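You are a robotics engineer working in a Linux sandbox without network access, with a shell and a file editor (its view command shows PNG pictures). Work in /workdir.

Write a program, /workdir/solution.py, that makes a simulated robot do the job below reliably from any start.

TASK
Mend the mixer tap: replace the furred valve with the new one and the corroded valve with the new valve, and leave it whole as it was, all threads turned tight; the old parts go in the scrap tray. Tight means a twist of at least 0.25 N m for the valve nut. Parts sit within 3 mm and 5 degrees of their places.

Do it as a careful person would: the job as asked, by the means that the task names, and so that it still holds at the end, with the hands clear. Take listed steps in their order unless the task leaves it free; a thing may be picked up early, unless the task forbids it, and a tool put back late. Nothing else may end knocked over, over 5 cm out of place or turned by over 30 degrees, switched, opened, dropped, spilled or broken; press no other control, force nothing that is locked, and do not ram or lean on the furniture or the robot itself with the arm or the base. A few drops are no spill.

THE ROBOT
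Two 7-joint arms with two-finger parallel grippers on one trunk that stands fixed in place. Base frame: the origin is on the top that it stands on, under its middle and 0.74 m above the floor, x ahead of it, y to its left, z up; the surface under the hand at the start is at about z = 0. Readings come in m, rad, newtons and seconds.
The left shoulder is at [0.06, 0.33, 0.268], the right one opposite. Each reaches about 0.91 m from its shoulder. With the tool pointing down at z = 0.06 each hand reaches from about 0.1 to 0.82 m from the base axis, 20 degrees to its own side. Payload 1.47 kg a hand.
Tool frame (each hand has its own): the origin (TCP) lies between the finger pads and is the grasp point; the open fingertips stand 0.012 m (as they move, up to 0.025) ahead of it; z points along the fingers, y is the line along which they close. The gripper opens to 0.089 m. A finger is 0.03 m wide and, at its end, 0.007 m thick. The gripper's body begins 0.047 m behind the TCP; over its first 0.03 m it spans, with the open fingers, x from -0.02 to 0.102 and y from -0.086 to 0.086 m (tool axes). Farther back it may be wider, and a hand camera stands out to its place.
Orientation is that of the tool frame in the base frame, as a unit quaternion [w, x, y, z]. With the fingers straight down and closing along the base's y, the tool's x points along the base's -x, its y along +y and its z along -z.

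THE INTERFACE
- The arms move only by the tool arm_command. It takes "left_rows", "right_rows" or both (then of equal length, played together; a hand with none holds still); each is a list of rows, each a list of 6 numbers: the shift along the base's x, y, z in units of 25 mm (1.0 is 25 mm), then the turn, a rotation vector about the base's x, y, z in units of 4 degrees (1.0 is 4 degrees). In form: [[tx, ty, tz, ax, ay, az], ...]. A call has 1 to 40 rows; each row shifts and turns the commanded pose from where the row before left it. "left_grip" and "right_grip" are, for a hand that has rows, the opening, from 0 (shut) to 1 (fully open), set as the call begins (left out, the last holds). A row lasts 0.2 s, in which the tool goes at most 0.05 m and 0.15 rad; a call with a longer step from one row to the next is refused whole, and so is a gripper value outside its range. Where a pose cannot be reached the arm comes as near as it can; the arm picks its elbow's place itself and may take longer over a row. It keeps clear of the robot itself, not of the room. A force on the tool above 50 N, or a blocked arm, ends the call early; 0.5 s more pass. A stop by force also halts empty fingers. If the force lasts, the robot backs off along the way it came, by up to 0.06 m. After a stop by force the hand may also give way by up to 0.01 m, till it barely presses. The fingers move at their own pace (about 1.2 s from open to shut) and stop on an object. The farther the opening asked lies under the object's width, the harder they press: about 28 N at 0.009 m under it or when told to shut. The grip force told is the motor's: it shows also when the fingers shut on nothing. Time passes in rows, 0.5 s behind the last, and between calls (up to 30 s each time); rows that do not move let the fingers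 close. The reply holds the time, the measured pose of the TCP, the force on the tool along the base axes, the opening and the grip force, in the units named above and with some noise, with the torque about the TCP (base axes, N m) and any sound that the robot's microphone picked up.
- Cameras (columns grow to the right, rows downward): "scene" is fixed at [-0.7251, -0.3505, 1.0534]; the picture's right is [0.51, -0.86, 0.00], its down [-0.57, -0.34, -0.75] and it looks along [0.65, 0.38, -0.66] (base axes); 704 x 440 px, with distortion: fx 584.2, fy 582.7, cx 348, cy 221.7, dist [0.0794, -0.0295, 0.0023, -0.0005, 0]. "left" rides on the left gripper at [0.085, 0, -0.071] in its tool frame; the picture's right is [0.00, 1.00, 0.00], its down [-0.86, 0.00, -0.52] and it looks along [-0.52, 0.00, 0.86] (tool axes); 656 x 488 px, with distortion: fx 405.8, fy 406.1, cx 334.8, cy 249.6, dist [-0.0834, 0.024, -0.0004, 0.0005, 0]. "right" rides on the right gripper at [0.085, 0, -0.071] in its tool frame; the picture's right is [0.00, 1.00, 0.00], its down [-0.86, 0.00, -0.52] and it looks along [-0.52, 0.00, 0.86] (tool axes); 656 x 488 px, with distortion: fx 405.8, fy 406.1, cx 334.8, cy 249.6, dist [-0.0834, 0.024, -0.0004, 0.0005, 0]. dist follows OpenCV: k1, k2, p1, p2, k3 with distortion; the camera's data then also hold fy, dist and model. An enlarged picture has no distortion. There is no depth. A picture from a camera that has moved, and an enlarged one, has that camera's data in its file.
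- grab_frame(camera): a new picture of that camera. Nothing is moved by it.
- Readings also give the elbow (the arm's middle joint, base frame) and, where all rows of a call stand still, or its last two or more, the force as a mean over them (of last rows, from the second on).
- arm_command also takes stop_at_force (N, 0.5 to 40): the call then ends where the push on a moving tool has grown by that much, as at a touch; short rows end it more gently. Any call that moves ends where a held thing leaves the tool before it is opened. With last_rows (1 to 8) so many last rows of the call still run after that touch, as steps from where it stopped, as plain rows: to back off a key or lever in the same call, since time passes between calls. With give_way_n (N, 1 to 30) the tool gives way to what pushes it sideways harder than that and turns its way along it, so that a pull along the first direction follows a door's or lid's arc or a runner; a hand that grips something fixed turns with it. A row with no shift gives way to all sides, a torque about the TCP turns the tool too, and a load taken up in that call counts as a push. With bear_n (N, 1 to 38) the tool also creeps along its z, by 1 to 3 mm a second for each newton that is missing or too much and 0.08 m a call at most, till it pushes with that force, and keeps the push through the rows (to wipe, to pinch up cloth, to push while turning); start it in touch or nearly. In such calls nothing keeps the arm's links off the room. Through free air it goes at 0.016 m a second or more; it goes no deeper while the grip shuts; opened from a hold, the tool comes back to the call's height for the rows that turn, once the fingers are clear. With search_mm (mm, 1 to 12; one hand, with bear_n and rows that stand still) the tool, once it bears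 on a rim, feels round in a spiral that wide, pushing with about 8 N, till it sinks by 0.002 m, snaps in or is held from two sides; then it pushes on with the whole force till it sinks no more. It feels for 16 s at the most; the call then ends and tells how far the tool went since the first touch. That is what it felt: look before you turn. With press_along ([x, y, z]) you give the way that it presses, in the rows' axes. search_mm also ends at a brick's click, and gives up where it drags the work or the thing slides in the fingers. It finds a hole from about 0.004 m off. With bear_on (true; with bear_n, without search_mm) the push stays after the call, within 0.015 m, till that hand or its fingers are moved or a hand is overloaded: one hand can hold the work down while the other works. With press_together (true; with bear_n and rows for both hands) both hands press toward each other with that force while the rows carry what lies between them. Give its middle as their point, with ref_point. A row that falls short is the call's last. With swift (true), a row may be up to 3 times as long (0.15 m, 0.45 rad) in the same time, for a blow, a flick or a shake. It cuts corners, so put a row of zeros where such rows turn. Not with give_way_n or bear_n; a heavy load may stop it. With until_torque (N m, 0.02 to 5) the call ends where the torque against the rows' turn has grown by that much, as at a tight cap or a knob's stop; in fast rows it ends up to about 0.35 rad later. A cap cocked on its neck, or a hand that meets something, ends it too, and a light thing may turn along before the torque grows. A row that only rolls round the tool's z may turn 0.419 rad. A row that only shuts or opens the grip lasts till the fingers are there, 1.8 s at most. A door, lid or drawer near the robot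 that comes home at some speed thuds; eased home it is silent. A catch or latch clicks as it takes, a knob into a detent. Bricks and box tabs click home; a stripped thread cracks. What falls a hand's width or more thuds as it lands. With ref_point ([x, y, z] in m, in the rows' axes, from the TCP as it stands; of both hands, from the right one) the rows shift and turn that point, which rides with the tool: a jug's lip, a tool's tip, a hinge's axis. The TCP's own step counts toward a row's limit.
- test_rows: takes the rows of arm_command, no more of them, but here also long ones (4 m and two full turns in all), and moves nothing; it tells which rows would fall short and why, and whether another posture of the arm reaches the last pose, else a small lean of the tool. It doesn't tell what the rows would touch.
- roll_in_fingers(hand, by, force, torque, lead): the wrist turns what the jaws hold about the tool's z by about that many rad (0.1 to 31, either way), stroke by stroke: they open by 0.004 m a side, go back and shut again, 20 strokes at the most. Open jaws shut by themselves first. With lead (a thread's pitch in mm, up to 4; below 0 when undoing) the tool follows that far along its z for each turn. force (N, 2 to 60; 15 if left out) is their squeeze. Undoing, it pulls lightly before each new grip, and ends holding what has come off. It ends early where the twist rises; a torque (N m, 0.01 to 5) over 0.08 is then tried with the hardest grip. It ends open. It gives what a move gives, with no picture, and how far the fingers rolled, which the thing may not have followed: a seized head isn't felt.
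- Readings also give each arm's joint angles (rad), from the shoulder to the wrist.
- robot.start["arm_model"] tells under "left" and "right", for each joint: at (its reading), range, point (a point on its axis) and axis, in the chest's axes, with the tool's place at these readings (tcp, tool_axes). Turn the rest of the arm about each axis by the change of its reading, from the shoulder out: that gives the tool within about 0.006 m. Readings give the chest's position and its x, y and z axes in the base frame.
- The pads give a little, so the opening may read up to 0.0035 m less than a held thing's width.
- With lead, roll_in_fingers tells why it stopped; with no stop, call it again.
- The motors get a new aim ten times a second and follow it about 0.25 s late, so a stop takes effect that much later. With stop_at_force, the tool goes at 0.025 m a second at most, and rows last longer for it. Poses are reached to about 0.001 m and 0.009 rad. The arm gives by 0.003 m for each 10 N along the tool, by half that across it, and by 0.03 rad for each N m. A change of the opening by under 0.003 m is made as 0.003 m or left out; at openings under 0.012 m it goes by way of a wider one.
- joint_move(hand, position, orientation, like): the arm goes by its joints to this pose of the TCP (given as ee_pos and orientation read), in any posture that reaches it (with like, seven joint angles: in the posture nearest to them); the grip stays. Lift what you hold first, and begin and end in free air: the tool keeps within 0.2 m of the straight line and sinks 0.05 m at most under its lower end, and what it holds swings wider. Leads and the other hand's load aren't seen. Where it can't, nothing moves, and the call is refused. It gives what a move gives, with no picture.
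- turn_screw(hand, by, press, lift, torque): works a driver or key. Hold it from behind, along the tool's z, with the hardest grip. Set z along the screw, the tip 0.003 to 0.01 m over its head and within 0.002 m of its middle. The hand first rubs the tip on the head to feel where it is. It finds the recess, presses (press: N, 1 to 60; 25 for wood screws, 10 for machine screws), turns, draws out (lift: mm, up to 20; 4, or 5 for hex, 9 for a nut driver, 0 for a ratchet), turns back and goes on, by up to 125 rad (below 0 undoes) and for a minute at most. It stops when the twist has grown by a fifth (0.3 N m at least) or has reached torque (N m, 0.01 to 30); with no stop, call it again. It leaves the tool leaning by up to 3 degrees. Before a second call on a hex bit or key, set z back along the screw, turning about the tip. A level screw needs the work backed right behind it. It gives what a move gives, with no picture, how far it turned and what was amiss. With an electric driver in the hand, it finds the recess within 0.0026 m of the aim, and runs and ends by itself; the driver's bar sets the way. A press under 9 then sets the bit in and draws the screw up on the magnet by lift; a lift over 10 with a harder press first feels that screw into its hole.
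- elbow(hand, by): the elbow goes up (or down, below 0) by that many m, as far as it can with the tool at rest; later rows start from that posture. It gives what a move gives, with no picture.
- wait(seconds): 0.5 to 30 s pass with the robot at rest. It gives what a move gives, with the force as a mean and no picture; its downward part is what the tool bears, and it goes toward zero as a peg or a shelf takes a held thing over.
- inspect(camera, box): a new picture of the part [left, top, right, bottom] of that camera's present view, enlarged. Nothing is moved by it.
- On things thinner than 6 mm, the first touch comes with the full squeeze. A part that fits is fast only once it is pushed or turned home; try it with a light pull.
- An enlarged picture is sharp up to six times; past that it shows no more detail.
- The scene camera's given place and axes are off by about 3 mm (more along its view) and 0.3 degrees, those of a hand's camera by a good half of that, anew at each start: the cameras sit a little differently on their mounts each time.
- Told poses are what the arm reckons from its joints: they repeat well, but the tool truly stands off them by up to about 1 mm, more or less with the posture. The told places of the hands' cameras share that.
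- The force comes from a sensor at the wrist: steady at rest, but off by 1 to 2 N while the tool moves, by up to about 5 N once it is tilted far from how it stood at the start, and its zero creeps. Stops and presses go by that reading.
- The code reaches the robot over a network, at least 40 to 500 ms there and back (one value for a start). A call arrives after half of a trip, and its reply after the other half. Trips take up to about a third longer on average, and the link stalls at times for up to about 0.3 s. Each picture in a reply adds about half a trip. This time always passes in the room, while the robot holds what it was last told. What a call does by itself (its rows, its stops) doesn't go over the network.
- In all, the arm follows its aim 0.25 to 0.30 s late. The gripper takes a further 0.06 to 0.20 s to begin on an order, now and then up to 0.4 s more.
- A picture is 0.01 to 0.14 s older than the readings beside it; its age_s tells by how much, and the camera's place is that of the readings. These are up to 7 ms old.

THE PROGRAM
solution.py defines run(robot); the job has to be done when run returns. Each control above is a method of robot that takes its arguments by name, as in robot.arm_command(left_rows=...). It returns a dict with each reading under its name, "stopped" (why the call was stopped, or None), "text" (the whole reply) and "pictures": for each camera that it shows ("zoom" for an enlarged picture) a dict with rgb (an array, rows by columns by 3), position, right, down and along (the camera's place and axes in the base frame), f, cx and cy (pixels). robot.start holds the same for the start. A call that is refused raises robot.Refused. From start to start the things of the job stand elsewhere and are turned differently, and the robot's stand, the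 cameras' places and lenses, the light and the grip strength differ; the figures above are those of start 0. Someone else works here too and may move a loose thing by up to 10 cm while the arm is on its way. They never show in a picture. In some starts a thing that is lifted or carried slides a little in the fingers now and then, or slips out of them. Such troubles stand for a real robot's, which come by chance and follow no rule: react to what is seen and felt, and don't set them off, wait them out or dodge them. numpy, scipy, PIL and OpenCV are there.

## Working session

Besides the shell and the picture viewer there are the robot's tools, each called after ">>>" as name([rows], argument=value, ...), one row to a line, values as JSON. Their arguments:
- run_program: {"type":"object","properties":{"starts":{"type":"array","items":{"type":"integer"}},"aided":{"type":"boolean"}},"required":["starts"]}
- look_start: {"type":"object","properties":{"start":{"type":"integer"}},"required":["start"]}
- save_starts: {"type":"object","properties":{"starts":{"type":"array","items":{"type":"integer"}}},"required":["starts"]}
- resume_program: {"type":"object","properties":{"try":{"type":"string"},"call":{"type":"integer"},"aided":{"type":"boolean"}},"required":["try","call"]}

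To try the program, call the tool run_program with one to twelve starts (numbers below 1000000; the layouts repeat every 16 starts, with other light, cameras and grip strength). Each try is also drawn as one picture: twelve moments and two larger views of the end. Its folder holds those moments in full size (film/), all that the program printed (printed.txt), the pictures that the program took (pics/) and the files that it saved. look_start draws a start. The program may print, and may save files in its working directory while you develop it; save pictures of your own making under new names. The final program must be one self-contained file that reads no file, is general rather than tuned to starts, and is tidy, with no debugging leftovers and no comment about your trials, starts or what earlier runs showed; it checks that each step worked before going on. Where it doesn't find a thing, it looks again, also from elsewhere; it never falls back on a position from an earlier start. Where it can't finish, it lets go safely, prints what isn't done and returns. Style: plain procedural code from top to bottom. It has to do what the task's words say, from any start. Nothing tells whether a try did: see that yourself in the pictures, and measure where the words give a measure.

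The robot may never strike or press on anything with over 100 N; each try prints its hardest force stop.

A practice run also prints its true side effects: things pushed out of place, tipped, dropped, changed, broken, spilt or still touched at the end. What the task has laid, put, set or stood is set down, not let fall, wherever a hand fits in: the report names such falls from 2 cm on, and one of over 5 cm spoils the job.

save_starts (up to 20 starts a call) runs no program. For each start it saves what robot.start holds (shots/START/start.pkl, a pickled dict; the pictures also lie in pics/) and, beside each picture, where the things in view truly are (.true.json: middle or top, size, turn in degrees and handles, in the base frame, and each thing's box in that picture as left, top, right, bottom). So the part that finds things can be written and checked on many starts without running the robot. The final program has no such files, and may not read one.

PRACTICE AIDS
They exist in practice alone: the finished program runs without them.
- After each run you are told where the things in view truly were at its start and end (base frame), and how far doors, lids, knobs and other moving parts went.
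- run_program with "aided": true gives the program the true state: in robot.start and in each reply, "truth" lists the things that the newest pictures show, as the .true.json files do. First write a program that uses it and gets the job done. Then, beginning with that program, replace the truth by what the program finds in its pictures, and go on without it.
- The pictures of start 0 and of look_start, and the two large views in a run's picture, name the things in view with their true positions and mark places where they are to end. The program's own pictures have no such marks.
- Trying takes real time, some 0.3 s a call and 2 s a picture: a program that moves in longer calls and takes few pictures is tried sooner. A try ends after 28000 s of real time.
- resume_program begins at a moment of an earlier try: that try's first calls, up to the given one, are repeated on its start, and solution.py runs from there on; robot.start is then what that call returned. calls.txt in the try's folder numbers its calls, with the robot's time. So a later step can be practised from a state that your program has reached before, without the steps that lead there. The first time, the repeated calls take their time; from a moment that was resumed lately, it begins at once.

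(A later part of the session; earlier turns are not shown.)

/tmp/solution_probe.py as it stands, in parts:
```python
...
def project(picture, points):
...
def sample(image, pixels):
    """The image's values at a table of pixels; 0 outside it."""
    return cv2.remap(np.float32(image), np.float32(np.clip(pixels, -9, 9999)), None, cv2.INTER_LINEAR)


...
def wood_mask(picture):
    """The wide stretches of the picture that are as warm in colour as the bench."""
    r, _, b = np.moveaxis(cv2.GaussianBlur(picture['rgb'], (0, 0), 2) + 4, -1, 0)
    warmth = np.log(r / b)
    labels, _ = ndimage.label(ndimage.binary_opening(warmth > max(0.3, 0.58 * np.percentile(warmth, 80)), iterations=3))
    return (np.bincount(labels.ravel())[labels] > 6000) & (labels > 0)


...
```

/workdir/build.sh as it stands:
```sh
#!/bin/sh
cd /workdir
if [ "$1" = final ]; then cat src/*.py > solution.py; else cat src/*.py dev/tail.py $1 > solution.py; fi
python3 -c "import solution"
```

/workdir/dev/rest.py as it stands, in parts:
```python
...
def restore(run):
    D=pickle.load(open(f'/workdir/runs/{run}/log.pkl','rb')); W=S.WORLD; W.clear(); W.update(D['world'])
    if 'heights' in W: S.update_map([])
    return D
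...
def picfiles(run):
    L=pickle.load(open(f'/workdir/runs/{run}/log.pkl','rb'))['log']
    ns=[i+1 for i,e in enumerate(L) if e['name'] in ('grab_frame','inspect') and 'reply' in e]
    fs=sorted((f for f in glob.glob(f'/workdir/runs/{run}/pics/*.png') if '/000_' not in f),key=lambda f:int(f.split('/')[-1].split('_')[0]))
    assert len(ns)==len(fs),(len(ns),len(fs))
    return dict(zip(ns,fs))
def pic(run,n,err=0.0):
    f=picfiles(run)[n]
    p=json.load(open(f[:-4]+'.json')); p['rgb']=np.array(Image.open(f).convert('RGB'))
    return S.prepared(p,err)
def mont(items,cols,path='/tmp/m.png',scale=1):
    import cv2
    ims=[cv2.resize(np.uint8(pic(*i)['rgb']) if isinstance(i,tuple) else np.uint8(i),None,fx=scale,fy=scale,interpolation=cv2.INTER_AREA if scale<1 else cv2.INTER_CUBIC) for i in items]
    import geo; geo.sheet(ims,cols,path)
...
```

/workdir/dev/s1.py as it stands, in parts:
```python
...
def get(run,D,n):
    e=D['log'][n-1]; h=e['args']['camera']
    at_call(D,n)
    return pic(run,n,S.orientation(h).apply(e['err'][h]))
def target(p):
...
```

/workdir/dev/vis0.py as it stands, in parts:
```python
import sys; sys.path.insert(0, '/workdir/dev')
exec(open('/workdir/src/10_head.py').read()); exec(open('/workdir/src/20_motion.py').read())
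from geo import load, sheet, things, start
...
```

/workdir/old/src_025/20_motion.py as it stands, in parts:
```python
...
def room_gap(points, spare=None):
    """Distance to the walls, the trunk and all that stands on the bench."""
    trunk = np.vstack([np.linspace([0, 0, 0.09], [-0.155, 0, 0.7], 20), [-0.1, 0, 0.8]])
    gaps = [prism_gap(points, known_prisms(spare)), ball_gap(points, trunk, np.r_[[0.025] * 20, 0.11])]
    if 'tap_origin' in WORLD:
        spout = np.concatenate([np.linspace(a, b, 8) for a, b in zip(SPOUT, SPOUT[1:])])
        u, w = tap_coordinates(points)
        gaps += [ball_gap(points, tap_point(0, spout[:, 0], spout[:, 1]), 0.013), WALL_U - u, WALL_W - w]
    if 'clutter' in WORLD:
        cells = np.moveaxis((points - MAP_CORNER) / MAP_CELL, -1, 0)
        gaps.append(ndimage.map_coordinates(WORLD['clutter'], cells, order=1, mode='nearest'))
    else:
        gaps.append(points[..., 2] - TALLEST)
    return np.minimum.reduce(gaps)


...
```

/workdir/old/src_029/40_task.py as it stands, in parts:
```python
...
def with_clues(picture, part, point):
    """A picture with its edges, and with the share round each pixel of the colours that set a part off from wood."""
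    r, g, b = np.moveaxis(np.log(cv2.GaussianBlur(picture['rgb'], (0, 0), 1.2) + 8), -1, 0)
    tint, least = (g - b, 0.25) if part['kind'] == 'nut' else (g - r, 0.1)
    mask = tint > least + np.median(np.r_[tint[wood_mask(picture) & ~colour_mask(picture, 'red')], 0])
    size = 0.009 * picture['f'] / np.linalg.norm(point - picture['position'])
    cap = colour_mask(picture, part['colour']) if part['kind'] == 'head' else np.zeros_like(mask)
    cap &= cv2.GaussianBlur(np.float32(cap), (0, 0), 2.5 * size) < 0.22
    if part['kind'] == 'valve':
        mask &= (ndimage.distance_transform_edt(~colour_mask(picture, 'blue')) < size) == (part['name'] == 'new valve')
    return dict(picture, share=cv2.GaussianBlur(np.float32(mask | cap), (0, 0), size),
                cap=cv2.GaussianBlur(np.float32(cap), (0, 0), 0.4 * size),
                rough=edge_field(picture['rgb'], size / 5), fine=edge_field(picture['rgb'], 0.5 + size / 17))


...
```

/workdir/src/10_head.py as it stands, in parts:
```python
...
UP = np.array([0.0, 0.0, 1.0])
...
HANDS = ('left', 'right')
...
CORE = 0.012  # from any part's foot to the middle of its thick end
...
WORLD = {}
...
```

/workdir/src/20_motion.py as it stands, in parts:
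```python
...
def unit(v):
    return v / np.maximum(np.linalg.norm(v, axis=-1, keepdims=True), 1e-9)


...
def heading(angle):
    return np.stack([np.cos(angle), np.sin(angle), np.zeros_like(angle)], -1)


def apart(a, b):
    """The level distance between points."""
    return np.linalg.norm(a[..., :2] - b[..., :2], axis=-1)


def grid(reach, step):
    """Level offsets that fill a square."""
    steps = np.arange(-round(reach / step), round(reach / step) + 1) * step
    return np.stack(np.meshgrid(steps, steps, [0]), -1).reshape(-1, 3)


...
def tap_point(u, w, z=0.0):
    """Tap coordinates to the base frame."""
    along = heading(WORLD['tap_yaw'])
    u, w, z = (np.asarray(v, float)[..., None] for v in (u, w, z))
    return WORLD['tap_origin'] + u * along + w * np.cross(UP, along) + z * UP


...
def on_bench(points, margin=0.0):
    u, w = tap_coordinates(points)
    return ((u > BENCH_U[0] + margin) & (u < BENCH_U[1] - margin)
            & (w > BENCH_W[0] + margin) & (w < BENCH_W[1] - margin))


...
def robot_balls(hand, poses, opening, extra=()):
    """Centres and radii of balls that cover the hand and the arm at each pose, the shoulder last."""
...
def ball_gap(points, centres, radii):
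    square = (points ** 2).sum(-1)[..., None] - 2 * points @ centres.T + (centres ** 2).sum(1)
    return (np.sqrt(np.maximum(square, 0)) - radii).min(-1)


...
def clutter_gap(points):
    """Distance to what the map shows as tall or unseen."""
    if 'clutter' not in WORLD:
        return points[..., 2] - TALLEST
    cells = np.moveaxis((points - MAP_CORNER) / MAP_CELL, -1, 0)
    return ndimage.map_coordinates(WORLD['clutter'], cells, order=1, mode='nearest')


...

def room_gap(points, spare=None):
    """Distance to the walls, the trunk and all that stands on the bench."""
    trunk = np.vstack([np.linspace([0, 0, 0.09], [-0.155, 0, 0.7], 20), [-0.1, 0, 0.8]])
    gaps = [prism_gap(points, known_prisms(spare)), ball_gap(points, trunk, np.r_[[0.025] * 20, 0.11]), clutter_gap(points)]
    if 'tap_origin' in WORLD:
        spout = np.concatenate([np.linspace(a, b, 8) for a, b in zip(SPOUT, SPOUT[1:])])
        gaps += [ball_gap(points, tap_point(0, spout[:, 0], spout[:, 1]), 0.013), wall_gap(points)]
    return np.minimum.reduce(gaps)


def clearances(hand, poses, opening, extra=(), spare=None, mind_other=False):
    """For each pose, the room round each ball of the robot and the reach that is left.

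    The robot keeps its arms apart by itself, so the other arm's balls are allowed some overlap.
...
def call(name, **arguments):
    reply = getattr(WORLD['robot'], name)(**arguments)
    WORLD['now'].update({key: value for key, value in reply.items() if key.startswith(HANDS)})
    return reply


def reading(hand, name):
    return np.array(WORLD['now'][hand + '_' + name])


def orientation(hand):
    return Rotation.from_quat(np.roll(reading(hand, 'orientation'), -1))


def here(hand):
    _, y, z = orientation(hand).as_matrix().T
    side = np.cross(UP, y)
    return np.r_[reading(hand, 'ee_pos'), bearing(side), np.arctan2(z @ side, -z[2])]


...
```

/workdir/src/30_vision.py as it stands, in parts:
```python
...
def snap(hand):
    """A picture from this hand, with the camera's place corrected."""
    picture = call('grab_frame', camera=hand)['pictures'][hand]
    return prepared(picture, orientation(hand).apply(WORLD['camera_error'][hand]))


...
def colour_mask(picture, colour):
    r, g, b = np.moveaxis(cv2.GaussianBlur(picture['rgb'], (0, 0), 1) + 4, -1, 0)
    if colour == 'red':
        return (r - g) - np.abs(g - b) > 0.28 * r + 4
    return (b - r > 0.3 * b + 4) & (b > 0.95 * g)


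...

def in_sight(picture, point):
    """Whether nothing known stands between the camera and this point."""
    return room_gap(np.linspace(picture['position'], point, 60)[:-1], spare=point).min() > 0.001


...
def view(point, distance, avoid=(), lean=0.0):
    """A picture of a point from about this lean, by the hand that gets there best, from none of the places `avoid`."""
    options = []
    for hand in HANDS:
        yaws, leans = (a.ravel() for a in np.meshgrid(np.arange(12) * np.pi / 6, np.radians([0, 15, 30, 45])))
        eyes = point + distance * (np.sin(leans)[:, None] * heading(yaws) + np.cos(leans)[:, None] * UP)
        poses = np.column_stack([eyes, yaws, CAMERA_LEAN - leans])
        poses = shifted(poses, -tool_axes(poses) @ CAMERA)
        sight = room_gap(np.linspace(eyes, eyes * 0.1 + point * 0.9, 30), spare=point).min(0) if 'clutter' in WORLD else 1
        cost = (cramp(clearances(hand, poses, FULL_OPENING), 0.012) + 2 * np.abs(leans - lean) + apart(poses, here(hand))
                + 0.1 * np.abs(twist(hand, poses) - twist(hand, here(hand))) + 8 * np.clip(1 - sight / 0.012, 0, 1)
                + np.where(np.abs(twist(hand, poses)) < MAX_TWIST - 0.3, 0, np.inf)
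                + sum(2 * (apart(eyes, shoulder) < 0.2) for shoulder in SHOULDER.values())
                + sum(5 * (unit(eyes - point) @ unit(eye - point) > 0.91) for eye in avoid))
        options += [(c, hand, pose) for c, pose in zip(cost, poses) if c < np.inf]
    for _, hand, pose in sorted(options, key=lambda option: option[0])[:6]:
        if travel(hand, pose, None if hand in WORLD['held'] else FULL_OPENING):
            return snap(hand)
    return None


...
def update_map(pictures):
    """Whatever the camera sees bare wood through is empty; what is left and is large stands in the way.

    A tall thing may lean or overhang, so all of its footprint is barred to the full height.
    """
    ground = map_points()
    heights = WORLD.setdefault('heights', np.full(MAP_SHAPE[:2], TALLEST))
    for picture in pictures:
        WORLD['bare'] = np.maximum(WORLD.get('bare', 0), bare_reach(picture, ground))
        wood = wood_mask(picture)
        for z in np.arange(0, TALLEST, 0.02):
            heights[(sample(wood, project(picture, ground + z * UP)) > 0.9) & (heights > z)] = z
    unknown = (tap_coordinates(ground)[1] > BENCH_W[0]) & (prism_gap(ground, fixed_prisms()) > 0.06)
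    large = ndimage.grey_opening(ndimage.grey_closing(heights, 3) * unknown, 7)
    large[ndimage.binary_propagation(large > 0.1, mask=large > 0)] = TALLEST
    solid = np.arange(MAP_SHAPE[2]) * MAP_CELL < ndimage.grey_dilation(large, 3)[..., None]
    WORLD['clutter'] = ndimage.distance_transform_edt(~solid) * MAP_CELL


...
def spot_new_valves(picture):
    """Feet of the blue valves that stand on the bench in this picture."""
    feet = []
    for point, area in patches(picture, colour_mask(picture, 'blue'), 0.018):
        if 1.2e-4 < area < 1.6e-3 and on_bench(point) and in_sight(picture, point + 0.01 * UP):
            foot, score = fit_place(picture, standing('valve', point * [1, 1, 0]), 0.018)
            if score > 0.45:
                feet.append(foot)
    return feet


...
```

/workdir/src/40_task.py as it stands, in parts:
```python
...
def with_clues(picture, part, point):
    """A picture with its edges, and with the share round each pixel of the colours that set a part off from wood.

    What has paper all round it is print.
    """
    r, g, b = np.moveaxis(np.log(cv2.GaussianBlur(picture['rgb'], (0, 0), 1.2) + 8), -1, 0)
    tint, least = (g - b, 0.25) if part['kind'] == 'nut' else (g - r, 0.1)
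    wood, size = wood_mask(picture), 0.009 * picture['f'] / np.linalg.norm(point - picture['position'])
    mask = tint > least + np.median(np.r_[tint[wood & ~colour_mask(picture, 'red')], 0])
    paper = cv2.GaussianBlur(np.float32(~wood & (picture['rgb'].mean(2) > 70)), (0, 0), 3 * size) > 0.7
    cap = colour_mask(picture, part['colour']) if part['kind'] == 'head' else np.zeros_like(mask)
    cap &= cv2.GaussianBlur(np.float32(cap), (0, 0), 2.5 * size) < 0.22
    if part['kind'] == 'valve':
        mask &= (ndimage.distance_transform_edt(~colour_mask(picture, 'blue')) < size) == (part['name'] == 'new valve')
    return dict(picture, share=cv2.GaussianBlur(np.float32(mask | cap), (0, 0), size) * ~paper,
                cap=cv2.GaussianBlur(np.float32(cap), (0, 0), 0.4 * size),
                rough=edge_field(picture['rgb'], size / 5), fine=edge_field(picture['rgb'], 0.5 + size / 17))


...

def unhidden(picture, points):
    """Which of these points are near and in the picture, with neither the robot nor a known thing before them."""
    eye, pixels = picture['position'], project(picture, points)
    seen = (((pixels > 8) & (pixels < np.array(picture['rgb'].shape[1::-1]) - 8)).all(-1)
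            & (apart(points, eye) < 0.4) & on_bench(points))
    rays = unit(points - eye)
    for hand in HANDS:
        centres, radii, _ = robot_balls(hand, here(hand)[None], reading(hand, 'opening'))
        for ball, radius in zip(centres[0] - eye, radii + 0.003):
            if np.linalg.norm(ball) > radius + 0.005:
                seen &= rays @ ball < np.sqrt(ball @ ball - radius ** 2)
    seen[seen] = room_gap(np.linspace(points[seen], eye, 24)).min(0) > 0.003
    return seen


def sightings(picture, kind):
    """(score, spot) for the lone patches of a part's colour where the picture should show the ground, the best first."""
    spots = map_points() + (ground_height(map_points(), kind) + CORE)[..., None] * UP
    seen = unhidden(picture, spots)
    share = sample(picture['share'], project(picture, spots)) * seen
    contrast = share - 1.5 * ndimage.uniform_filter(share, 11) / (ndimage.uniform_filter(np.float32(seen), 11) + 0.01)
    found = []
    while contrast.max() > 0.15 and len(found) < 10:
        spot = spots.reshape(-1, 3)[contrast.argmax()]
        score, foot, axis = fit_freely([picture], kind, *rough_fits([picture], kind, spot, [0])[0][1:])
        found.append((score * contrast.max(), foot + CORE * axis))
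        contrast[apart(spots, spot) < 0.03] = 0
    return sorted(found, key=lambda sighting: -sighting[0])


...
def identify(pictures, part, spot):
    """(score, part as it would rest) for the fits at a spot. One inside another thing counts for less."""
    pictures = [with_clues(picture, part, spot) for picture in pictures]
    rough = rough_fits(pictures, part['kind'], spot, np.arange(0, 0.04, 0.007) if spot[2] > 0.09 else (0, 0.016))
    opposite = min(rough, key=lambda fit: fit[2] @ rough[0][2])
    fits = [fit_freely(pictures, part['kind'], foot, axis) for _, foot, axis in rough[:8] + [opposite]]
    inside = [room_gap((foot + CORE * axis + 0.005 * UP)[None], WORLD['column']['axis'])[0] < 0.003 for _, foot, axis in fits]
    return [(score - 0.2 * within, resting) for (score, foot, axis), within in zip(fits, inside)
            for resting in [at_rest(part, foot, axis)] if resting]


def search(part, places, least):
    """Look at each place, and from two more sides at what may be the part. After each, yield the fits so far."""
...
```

View /tmp/m.png

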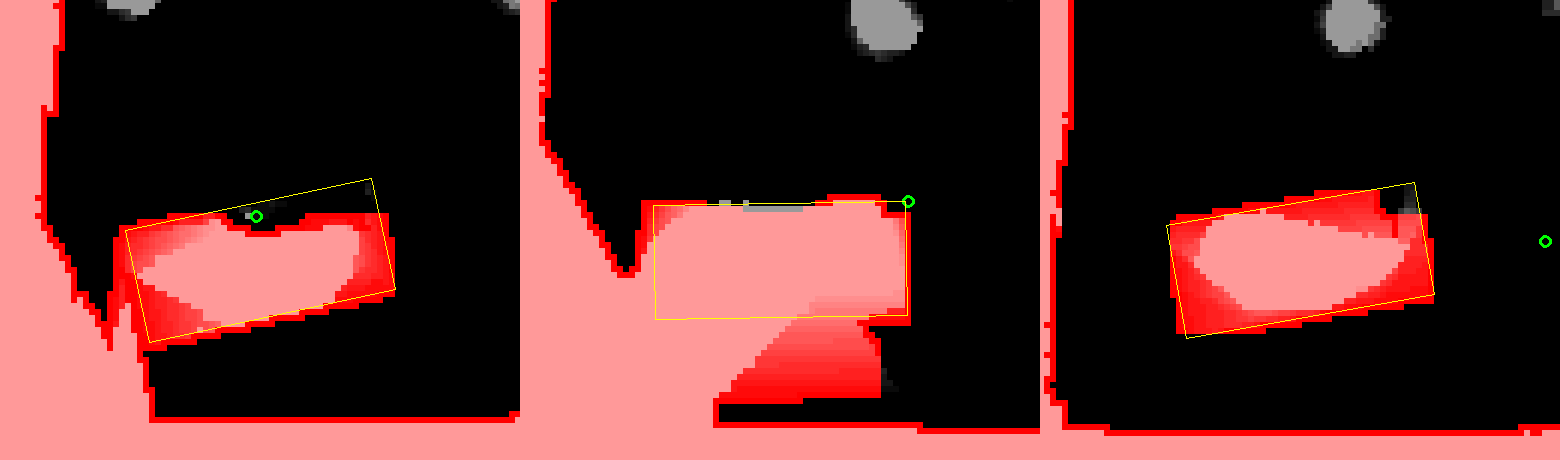

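```bash
cd /workdir/dev && cat > s9.py <<'E'
from s1 import *
import cv2,re
res=[]
for d in sorted(glob.glob('/workdir/runs/02[4-8]*')+glob.glob('/workdir/runs/03*')):
    run=os.path.basename(d); D=restore(run)
    lf=next((t for t in D['start'].get('truth',[]) if 'leaflet' in t['name']),None)
    if not lf or run=='028_start55': continue
    a=np.radians(lf['yaw']); c=np.array(lf['centre'])*[1,1,0]
    P=np.array([[c+i*S.heading(a)+j*S.heading(a+np.pi/2) for i in np.arange(-0.19,0.191,0.01)] for j in np.arange(-0.075,0.076,0.01)])
    for n in picfiles(run):
        e=D['log'][n-1]
        if not re.search('survey|search|map_round|find_tap',e['who']) or e['args']['camera']=='scene': continue
        p=pic(run,n); px=S.project(p,P)
        if not ((px>0)&(px<[656,488])).all(-1).any(): continue
        if p['position'][2]<0.27 and 'search' in e['who']: continue
        bad=(S.sample(S.wood_mask(p),px)>0.9).sum()
        res.append((bad,run,n))
res.sort(reverse=True); print(len(res),sum(r[0]>0 for r in res),sum(r[0]>10 for r in res)); print(res[:24])
pickle.dump(res,open('/tmp/badwood.pkl','wb'))
ims=[]
for b,run,n in res[:24:2]:
    p=pic(run,n); im=np.uint8(p['rgb']).copy(); w=S.wood_mask(p); im[w&~ndimage.binary_erosion(w,iterations=2)]=(0,255,0); ims.append(im)
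mont(ims,4,scale=0.6)
E
python3 s9.py
```

```text
277 12 7
[(np.int64(83), '028_start64', 685), (np.int64(65), '030_start26', 358), (np.int64(36), '030_start26', 457), (np.int64(19), '030_start55', 1465), (np.int64(16), '030_start26', 424), (np.int64(13), '030_start26', 204), (np.int64(12), '030_start26', 421), (np.int64(8), '030_start26', 617), (np.int64(7), '028_start58', 185), (np.int64(4), '030_start26', 231), (np.int64(3), '030_start49', 134), (np.int64(2), '030_start49', 188), (np.int64(0), '030_start65', 719), (np.int64(0), '030_start65', 273), (np.int64(0), '030_start65', 177), (np.int64(0), '030_start65', 33), (np.int64(0), '030_start65', 27), (np.int64(0), '030_start65', 20), (np.int64(0), '030_start65', 17), (np.int64(0), '030_start65', 14), (np.int64(0), '030_start65', 11), (np.int64(0), '030_start55', 1562), (np.int64(0), '030_start55', 1541), (np.int64(0), '030_start55', 1526)]
```

View /tmp/m.png

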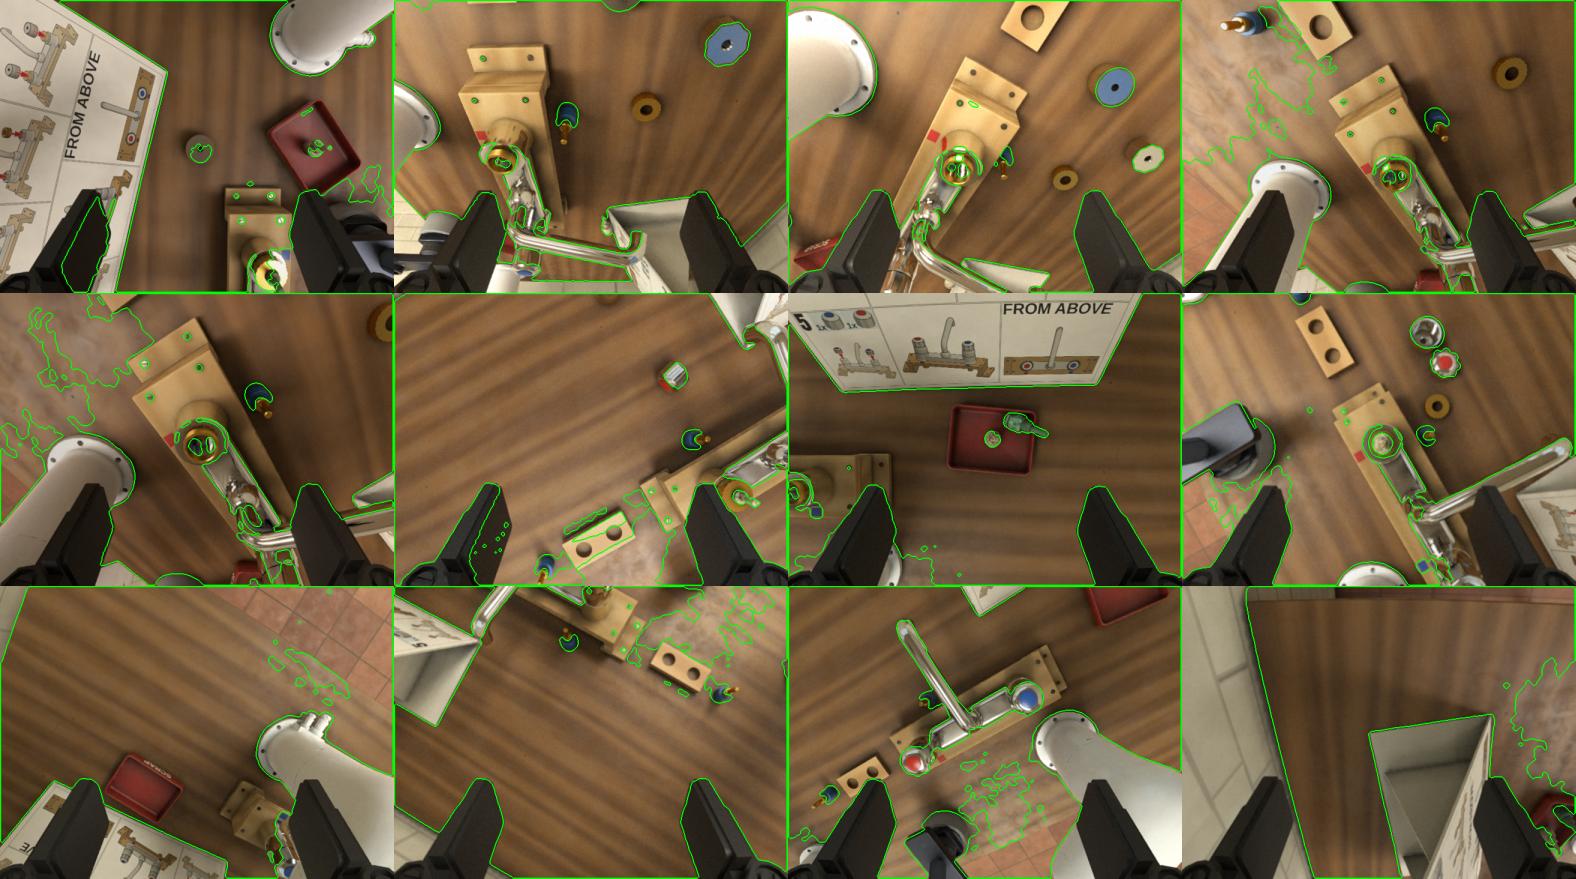

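```bash
cd /workdir && python3 - <<'E'
def sub(f,a,b):
    s=open(f).read(); assert s.count(a)==1,(f,a,s.count(a)); open(f,'w').write(s.replace(a,b))
H,M,V,T=['src/'+n for n in ('10_head.py','20_motion.py','30_vision.py','40_task.py')]
sub(M,'''def room_gap(points, spare=None):
    """Distance to the walls, the trunk and all that stands on the bench."""''','''def known_gap(points, spare=None):
    """Distance to the walls, the trunk and all that is known to stand on the bench."""''')
sub(M,"ball_gap(points, trunk, np.r_[[0.025] * 20, 0.11]), clutter_gap(points)]","ball_gap(points, trunk, np.r_[[0.025] * 20, 0.11])]")
sub(M,"""    return np.minimum.reduce(gaps)
""","""    return np.minimum.reduce(gaps)


def room_gap(points, spare=None):
    return np.minimum(known_gap(points, spare), clutter_gap(points))
""")
sub(V,'''    """A picture from this hand, with the camera's place corrected."""
    picture = call('grab_frame', camera=hand)['pictures'][hand]
''','''    """A picture from this hand, with the camera's place corrected and the balls that cover the robot in it."""
    picture = call('grab_frame', camera=hand)['pictures'][hand]
    arms = [robot_balls(arm, here(arm)[None], reading(arm, 'opening')) for arm in HANDS]
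    picture = dict(picture, balls=[ball for centres, radii, _ in arms for ball in zip(centres[0], radii + 0.003)])
''')
s=open(T).read(); a=s.index('def unhidden('); b=s.index('def sightings('); open(T,'w').write(s[:a]+s[b:])
sub(V,'''def in_sight(picture, point):
    """Whether nothing known stands between the camera and this point."""
    return room_gap(np.linspace(picture['position'], point, 60)[:-1], spare=point).min() > 0.001
''','''def in_sight(picture, points, gap):
    """Which of these points are in the picture, with neither the robot nor what `gap` knows of before them."""
    eye, pixels = picture['position'], project(picture, points)
    seen = ((pixels > 8) & (pixels < np.array(picture['rgb'].shape[1::-1]) - 8)).all(-1)
    rays = unit(points - eye)
    for centre, radius in picture['balls']:
        distance = np.linalg.norm(centre - eye)
        if distance > radius + 0.005:
            seen &= rays @ (centre - eye) < np.sqrt(distance ** 2 - radius ** 2)
    for share in np.linspace(0, 1, 30) ** 1.3:
        seen[seen] = gap(points[seen] * (1 - share) + eye * share) > 0.003
    return seen
''')
sub(V,"""            heights[(sample(wood, project(picture, ground + z * UP)) > 0.9) & (heights > z)] = z
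""","""            empty = (sample(wood, project(picture, ground + z * UP)) > 0.9) & (heights > z)
            if z == 0:
                empty[empty] = in_sight(picture, ground[empty] + 0.005 * UP, known_gap)
            heights[empty] = z
""")
sub(V,"""    A tall thing may lean or overhang, so all of its footprint is barred to the full height.
""","""    Chrome and fingers mirror the wood, so a footprint is cleared only by a free line of sight.
    A tall thing may lean or overhang, so all of its footprint is barred to the full height.
""")
sub(V,"on_bench(point) and in_sight(picture, point + 0.01 * UP):","on_bench(point) and in_sight(picture, point[None] + 0.01 * UP, room_gap)[0]:")
sub(T,"    seen = unhidden(picture, spots)\n","    seen = (apart(spots, picture['position']) < 0.4) & on_bench(spots)\n    seen[seen] = in_sight(picture, spots[seen], room_gap)\n")
sub(V,"+ sum(5 * (unit(eyes - point) @ unit(eye - point) > 0.91) for eye in avoid))","+ sum(np.interp(unit(eyes - point) @ unit(eye - point), [0.9, 0.92, 0.98, 1], [0, 5, 5, 50]) for eye in avoid))")
sub(V,"for c, pose in zip(cost, poses) if c < np.inf]","for c, pose in zip(cost, poses) if c < 45]")
s=open('dev/s1.py').read()
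s=s.replace("    return pic(run,n,S.orientation(h).apply(e['err'][h]))","    arms=[S.robot_balls(a,S.here(a)[None],S.reading(a,'opening')) for a in S.HANDS]\n    return dict(pic(run,n,S.orientation(h).apply(e['err'][h])),balls=[b for c,r,_ in arms for b in zip(c[0],r+0.003)])")
open('dev/s1.py','w').write(s)
E
grep -n "in_sight" src/*; ./build.sh; cd dev; cat > s9.py <<'E'
from s1 import *
import cv2,re
ims=[]
for run in sys.argv[1:]:
    D=restore(run); W=S.WORLD; lf=next(t for t in D['start']['truth']+[t for e in D['log'][:40] for t in e.get('reply',{}).get('truth',[])] if 'leaflet' in t['name'])
    del W['heights'],W['bare'],W['clutter']; tray=W.pop('tray'); t0=time.time(); k=0; valves=[]
    for n in picfiles(run):
        e=D['log'][n-1]
        if not re.search('survey|search|map_round|find_tap',e['who']) or e['args']['camera']=='scene': continue
        p=get(run,D,n); W['tray']=e['tray'] or tray
        if p['position'][2]<0.27 and 'search' in e['who']: continue
        S.update_map([p]); k+=1
    print(run,k,'%.1f s'%(time.time()-t0))
    im=np.dstack([W['heights']/0.28*150+40*(W['heights']>0)]*3); im[...,0]=np.where(W['clutter'][:,:,2]==0,255,im[...,0])
    im=cv2.resize(np.uint8(im),None,fx=2,fy=2,interpolation=cv2.INTER_NEAREST)
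    f=lambda p:(int((p[1]+1.0)/0.01*2+1),int((p[0]+0.4)/0.01*2+1))
    a=np.radians(lf['yaw']); c=np.array(lf['centre'])*[1,1,0]; q=[c+i*0.21*S.heading(a)+j*0.095*S.heading(a+np.pi/2) for i,j in((1,1),(1,-1),(-1,-1),(-1,1))]
    cv2.polylines(im,[np.int32([f(p) for p in q])],True,(255,255,0)); cv2.circle(im,f(tray[0]),10,(0,255,0)); cv2.circle(im,f(W['tap_origin']),3,(0,255,255)); cv2.putText(im,run[4:],(5,15),0,0.5,(0,0,0))
    ims.append(im)
mont(ims,4)
E
python3 s9.py 030_start26 030_start49 030_start55 028_start64 024_start{0,1,2,3,7,8,10,14}
```

```text
src/30_vision.py:76:def in_sight(picture, points, gap):
src/30_vision.py:262:                empty[empty] = in_sight(picture, ground[empty] + 0.005 * UP, known_gap)
src/30_vision.py:294:        if 1.2e-4 < area < 1.6e-3 and on_bench(point) and in_sight(picture, point[None] + 0.01 * UP, room_gap)[0]:
src/40_task.py:347:    seen[seen] = in_sight(picture, spots[seen], room_gap)
030_start26 56 13.5 s
030_start49 24 5.9 s
030_start55 112 26.7 s
028_start64 13 3.6 sTraceback (most recent call last):
  File "/workdir/dev/s9.py", line 10, in <module>
    p=get(run,D,n); W['tray']=e['tray'] or tray
  File "/workdir/dev/s1.py", line 17, in get
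    return dict(pic(run,n,S.orientation(h).apply(e['err'][h])),balls=[b for c,r,_ in arms for b in zip(c[0],r+0.003)])
                                                 ~^^^^^^^
KeyError: 'err'
```

View /tmp/m.png

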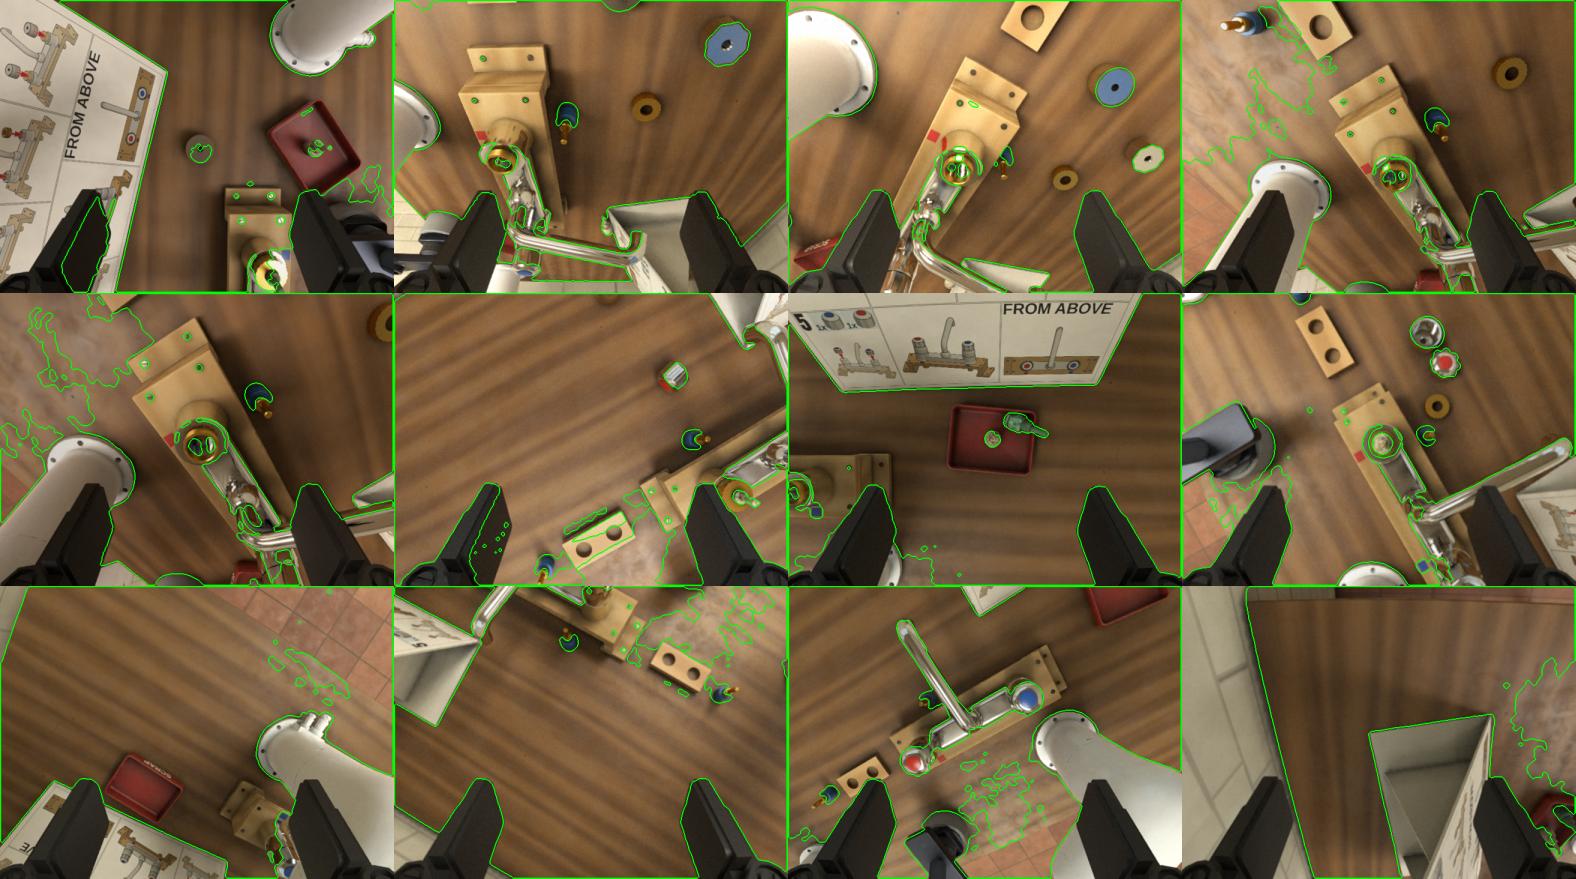

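```bash
cd /workdir/dev && sed -i "s/apply(e\['err'\]\[h\])),balls/apply(e['err'][h] if 'err' in e else np.zeros(3))),balls/" s1.py && sed -i "s/e\['tray'\] or tray/e.get('tray') or tray/" s9.py && python3 s9.py 030_start26 030_start49 030_start55 028_start64 024_start{0,1,2,3,7,8,10,14} | tr '\n' ';'
```

```text
030_start26 56 14.0 s;030_start49 24 6.2 s;030_start55 112 25.4 s;028_start64 13 3.2 s;024_start0 5 1.3 s;024_start1 7 1.8 s;024_start2 6 1.5 s;024_start3 5 1.5 s;024_start7 5 1.5 s;024_start8 8 2.2 s;024_start10 6 1.7 s;024_start14 5 1.4 s;
```

View /tmp/m.png

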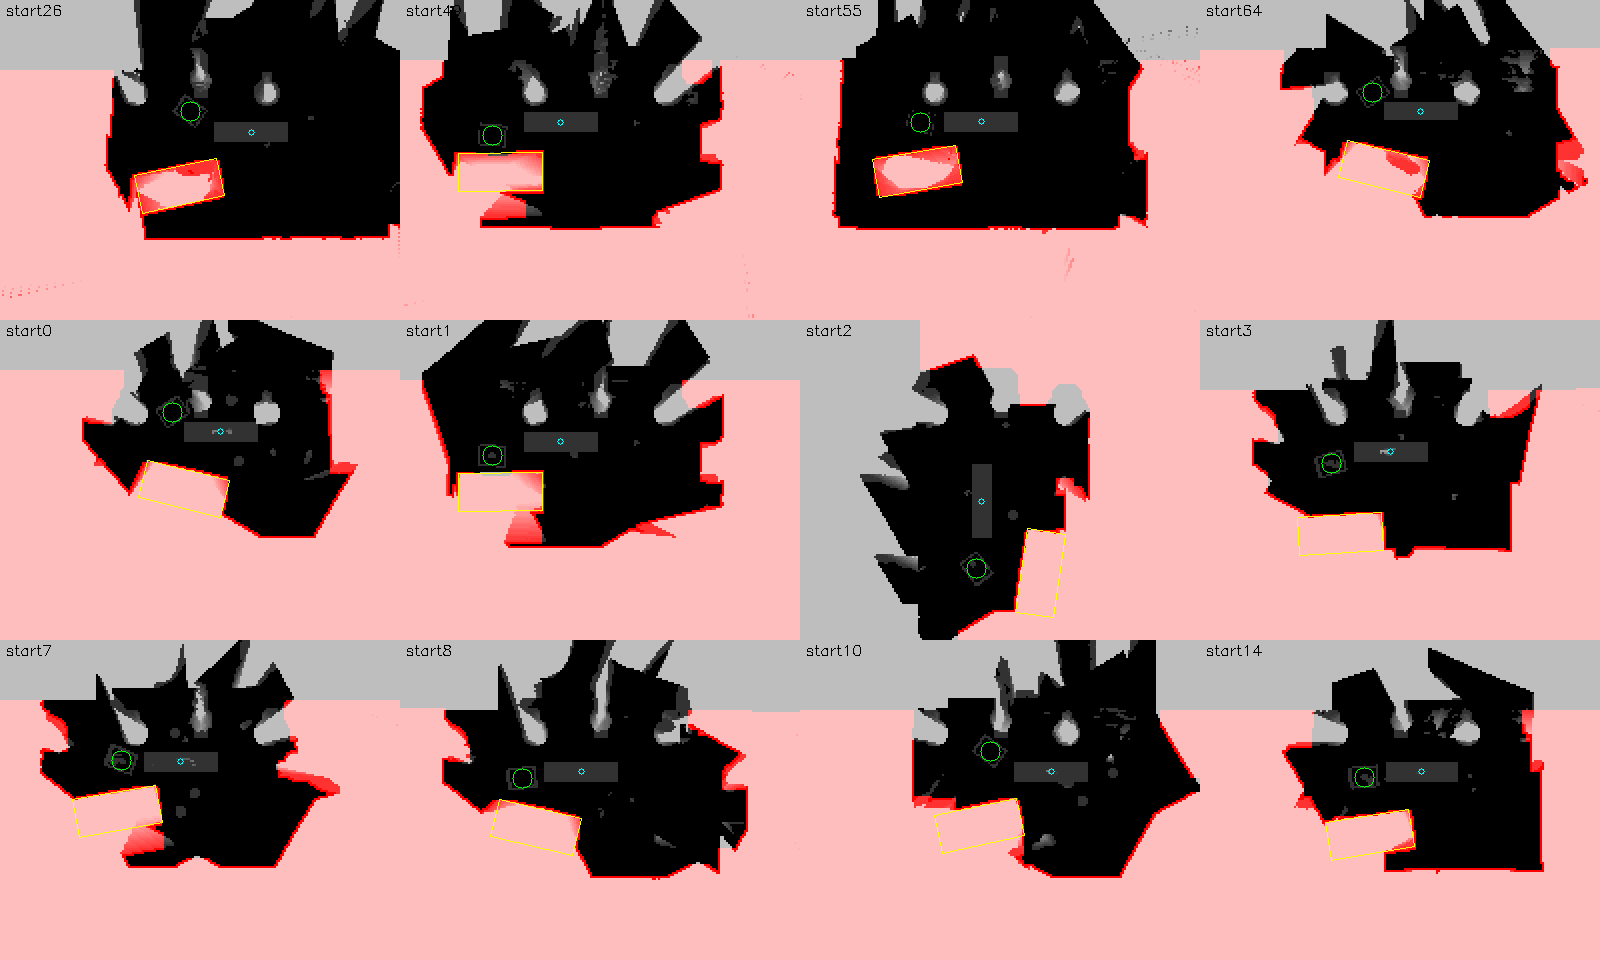

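```bash
cd /workdir && python3 - <<'E'
def sub(f,a,b):
    s=open(f).read(); assert s.count(a)==1,(f,a,s.count(a)); open(f,'w').write(s.replace(a,b))
H,M,V,T=['src/'+n for n in ('10_head.py','20_motion.py','30_vision.py','40_task.py')]
sub(T,'''    """A picture with its edges, and with the share round each pixel of the colours that set a part off from wood.

    What has paper all round it is print.
    """
''','''    """A picture with its edges, and with the share round each pixel of the colours that set a part off from wood."""
''')
sub(T,"""    wood, size = wood_mask(picture), 0.009 * picture['f'] / np.linalg.norm(point - picture['position'])
    mask = tint > least + np.median(np.r_[tint[wood & ~colour_mask(picture, 'red')], 0])
    paper = cv2.GaussianBlur(np.float32(~wood & (picture['rgb'].mean(2) > 70)), (0, 0), 3 * size) > 0.7
""","""    mask = tint > least + np.median(np.r_[tint[wood_mask(picture) & ~colour_mask(picture, 'red')], 0])
    size = 0.009 * picture['f'] / np.linalg.norm(point - picture['position'])
""")
sub(T," * ~paper,",",")
sub(T,"""    inside = [room_gap((foot + CORE * axis + 0.005 * UP)[None], WORLD['column']['axis'])[0] < 0.003 for _, foot, axis in fits]
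""","""    cores = [foot + CORE * axis + grid(0.006, 0.006) for _, foot, axis in fits]
    inside = [room_gap(core, WORLD['column']['axis']).max() < 0.003 for core in cores]
""")
E
./build.sh; cd dev; python3 s8.py 030_start26 | tail -5; cd ..; python3 dev/mock.py 10 | tail -2 | cut -c1-200
```

```text
start26 216 hot valve [0.26 0.34 0.1 ] 0.38 -> 0.36 ([0.259, 0.347, 0.131], 't160', 'loose')
start26 469 hot valve [0.13 0.36 0.02] 0.37 -> 0.36 ([0.13, 0.355, 0.042], 't41', 'bench')
start26 499 hot valve [0.03 0.05 0.01] 0.37 -> 0.37 ([0.037, 0.024, 0.021], 't123', 'bench')
start26 576 hot valve [ 0.44 -0.13  0.  ] 0.55 -> 0.56 ([0.451, -0.116, 0.046], 't37', 'bench')
start26 642 hot valve [0.39 0.01 0.01] 0.53 -> 0.53 ([0.383, 0.03, 0.012], 't90', 'bench')
== 10 | hot head l c0 s0 ->[0.4  0.41] | hot shroud l c1 s0 ->[0.34 0.52] stroke 286 ->[0.51 0.35] | hot valve l c0 s0 | new valve l c17 s1 (-15,0,0.008) ->[0.48 0.52] | new valve l c0 s0 | hot nut l 
  calls 309 rows 1964 28 s
```

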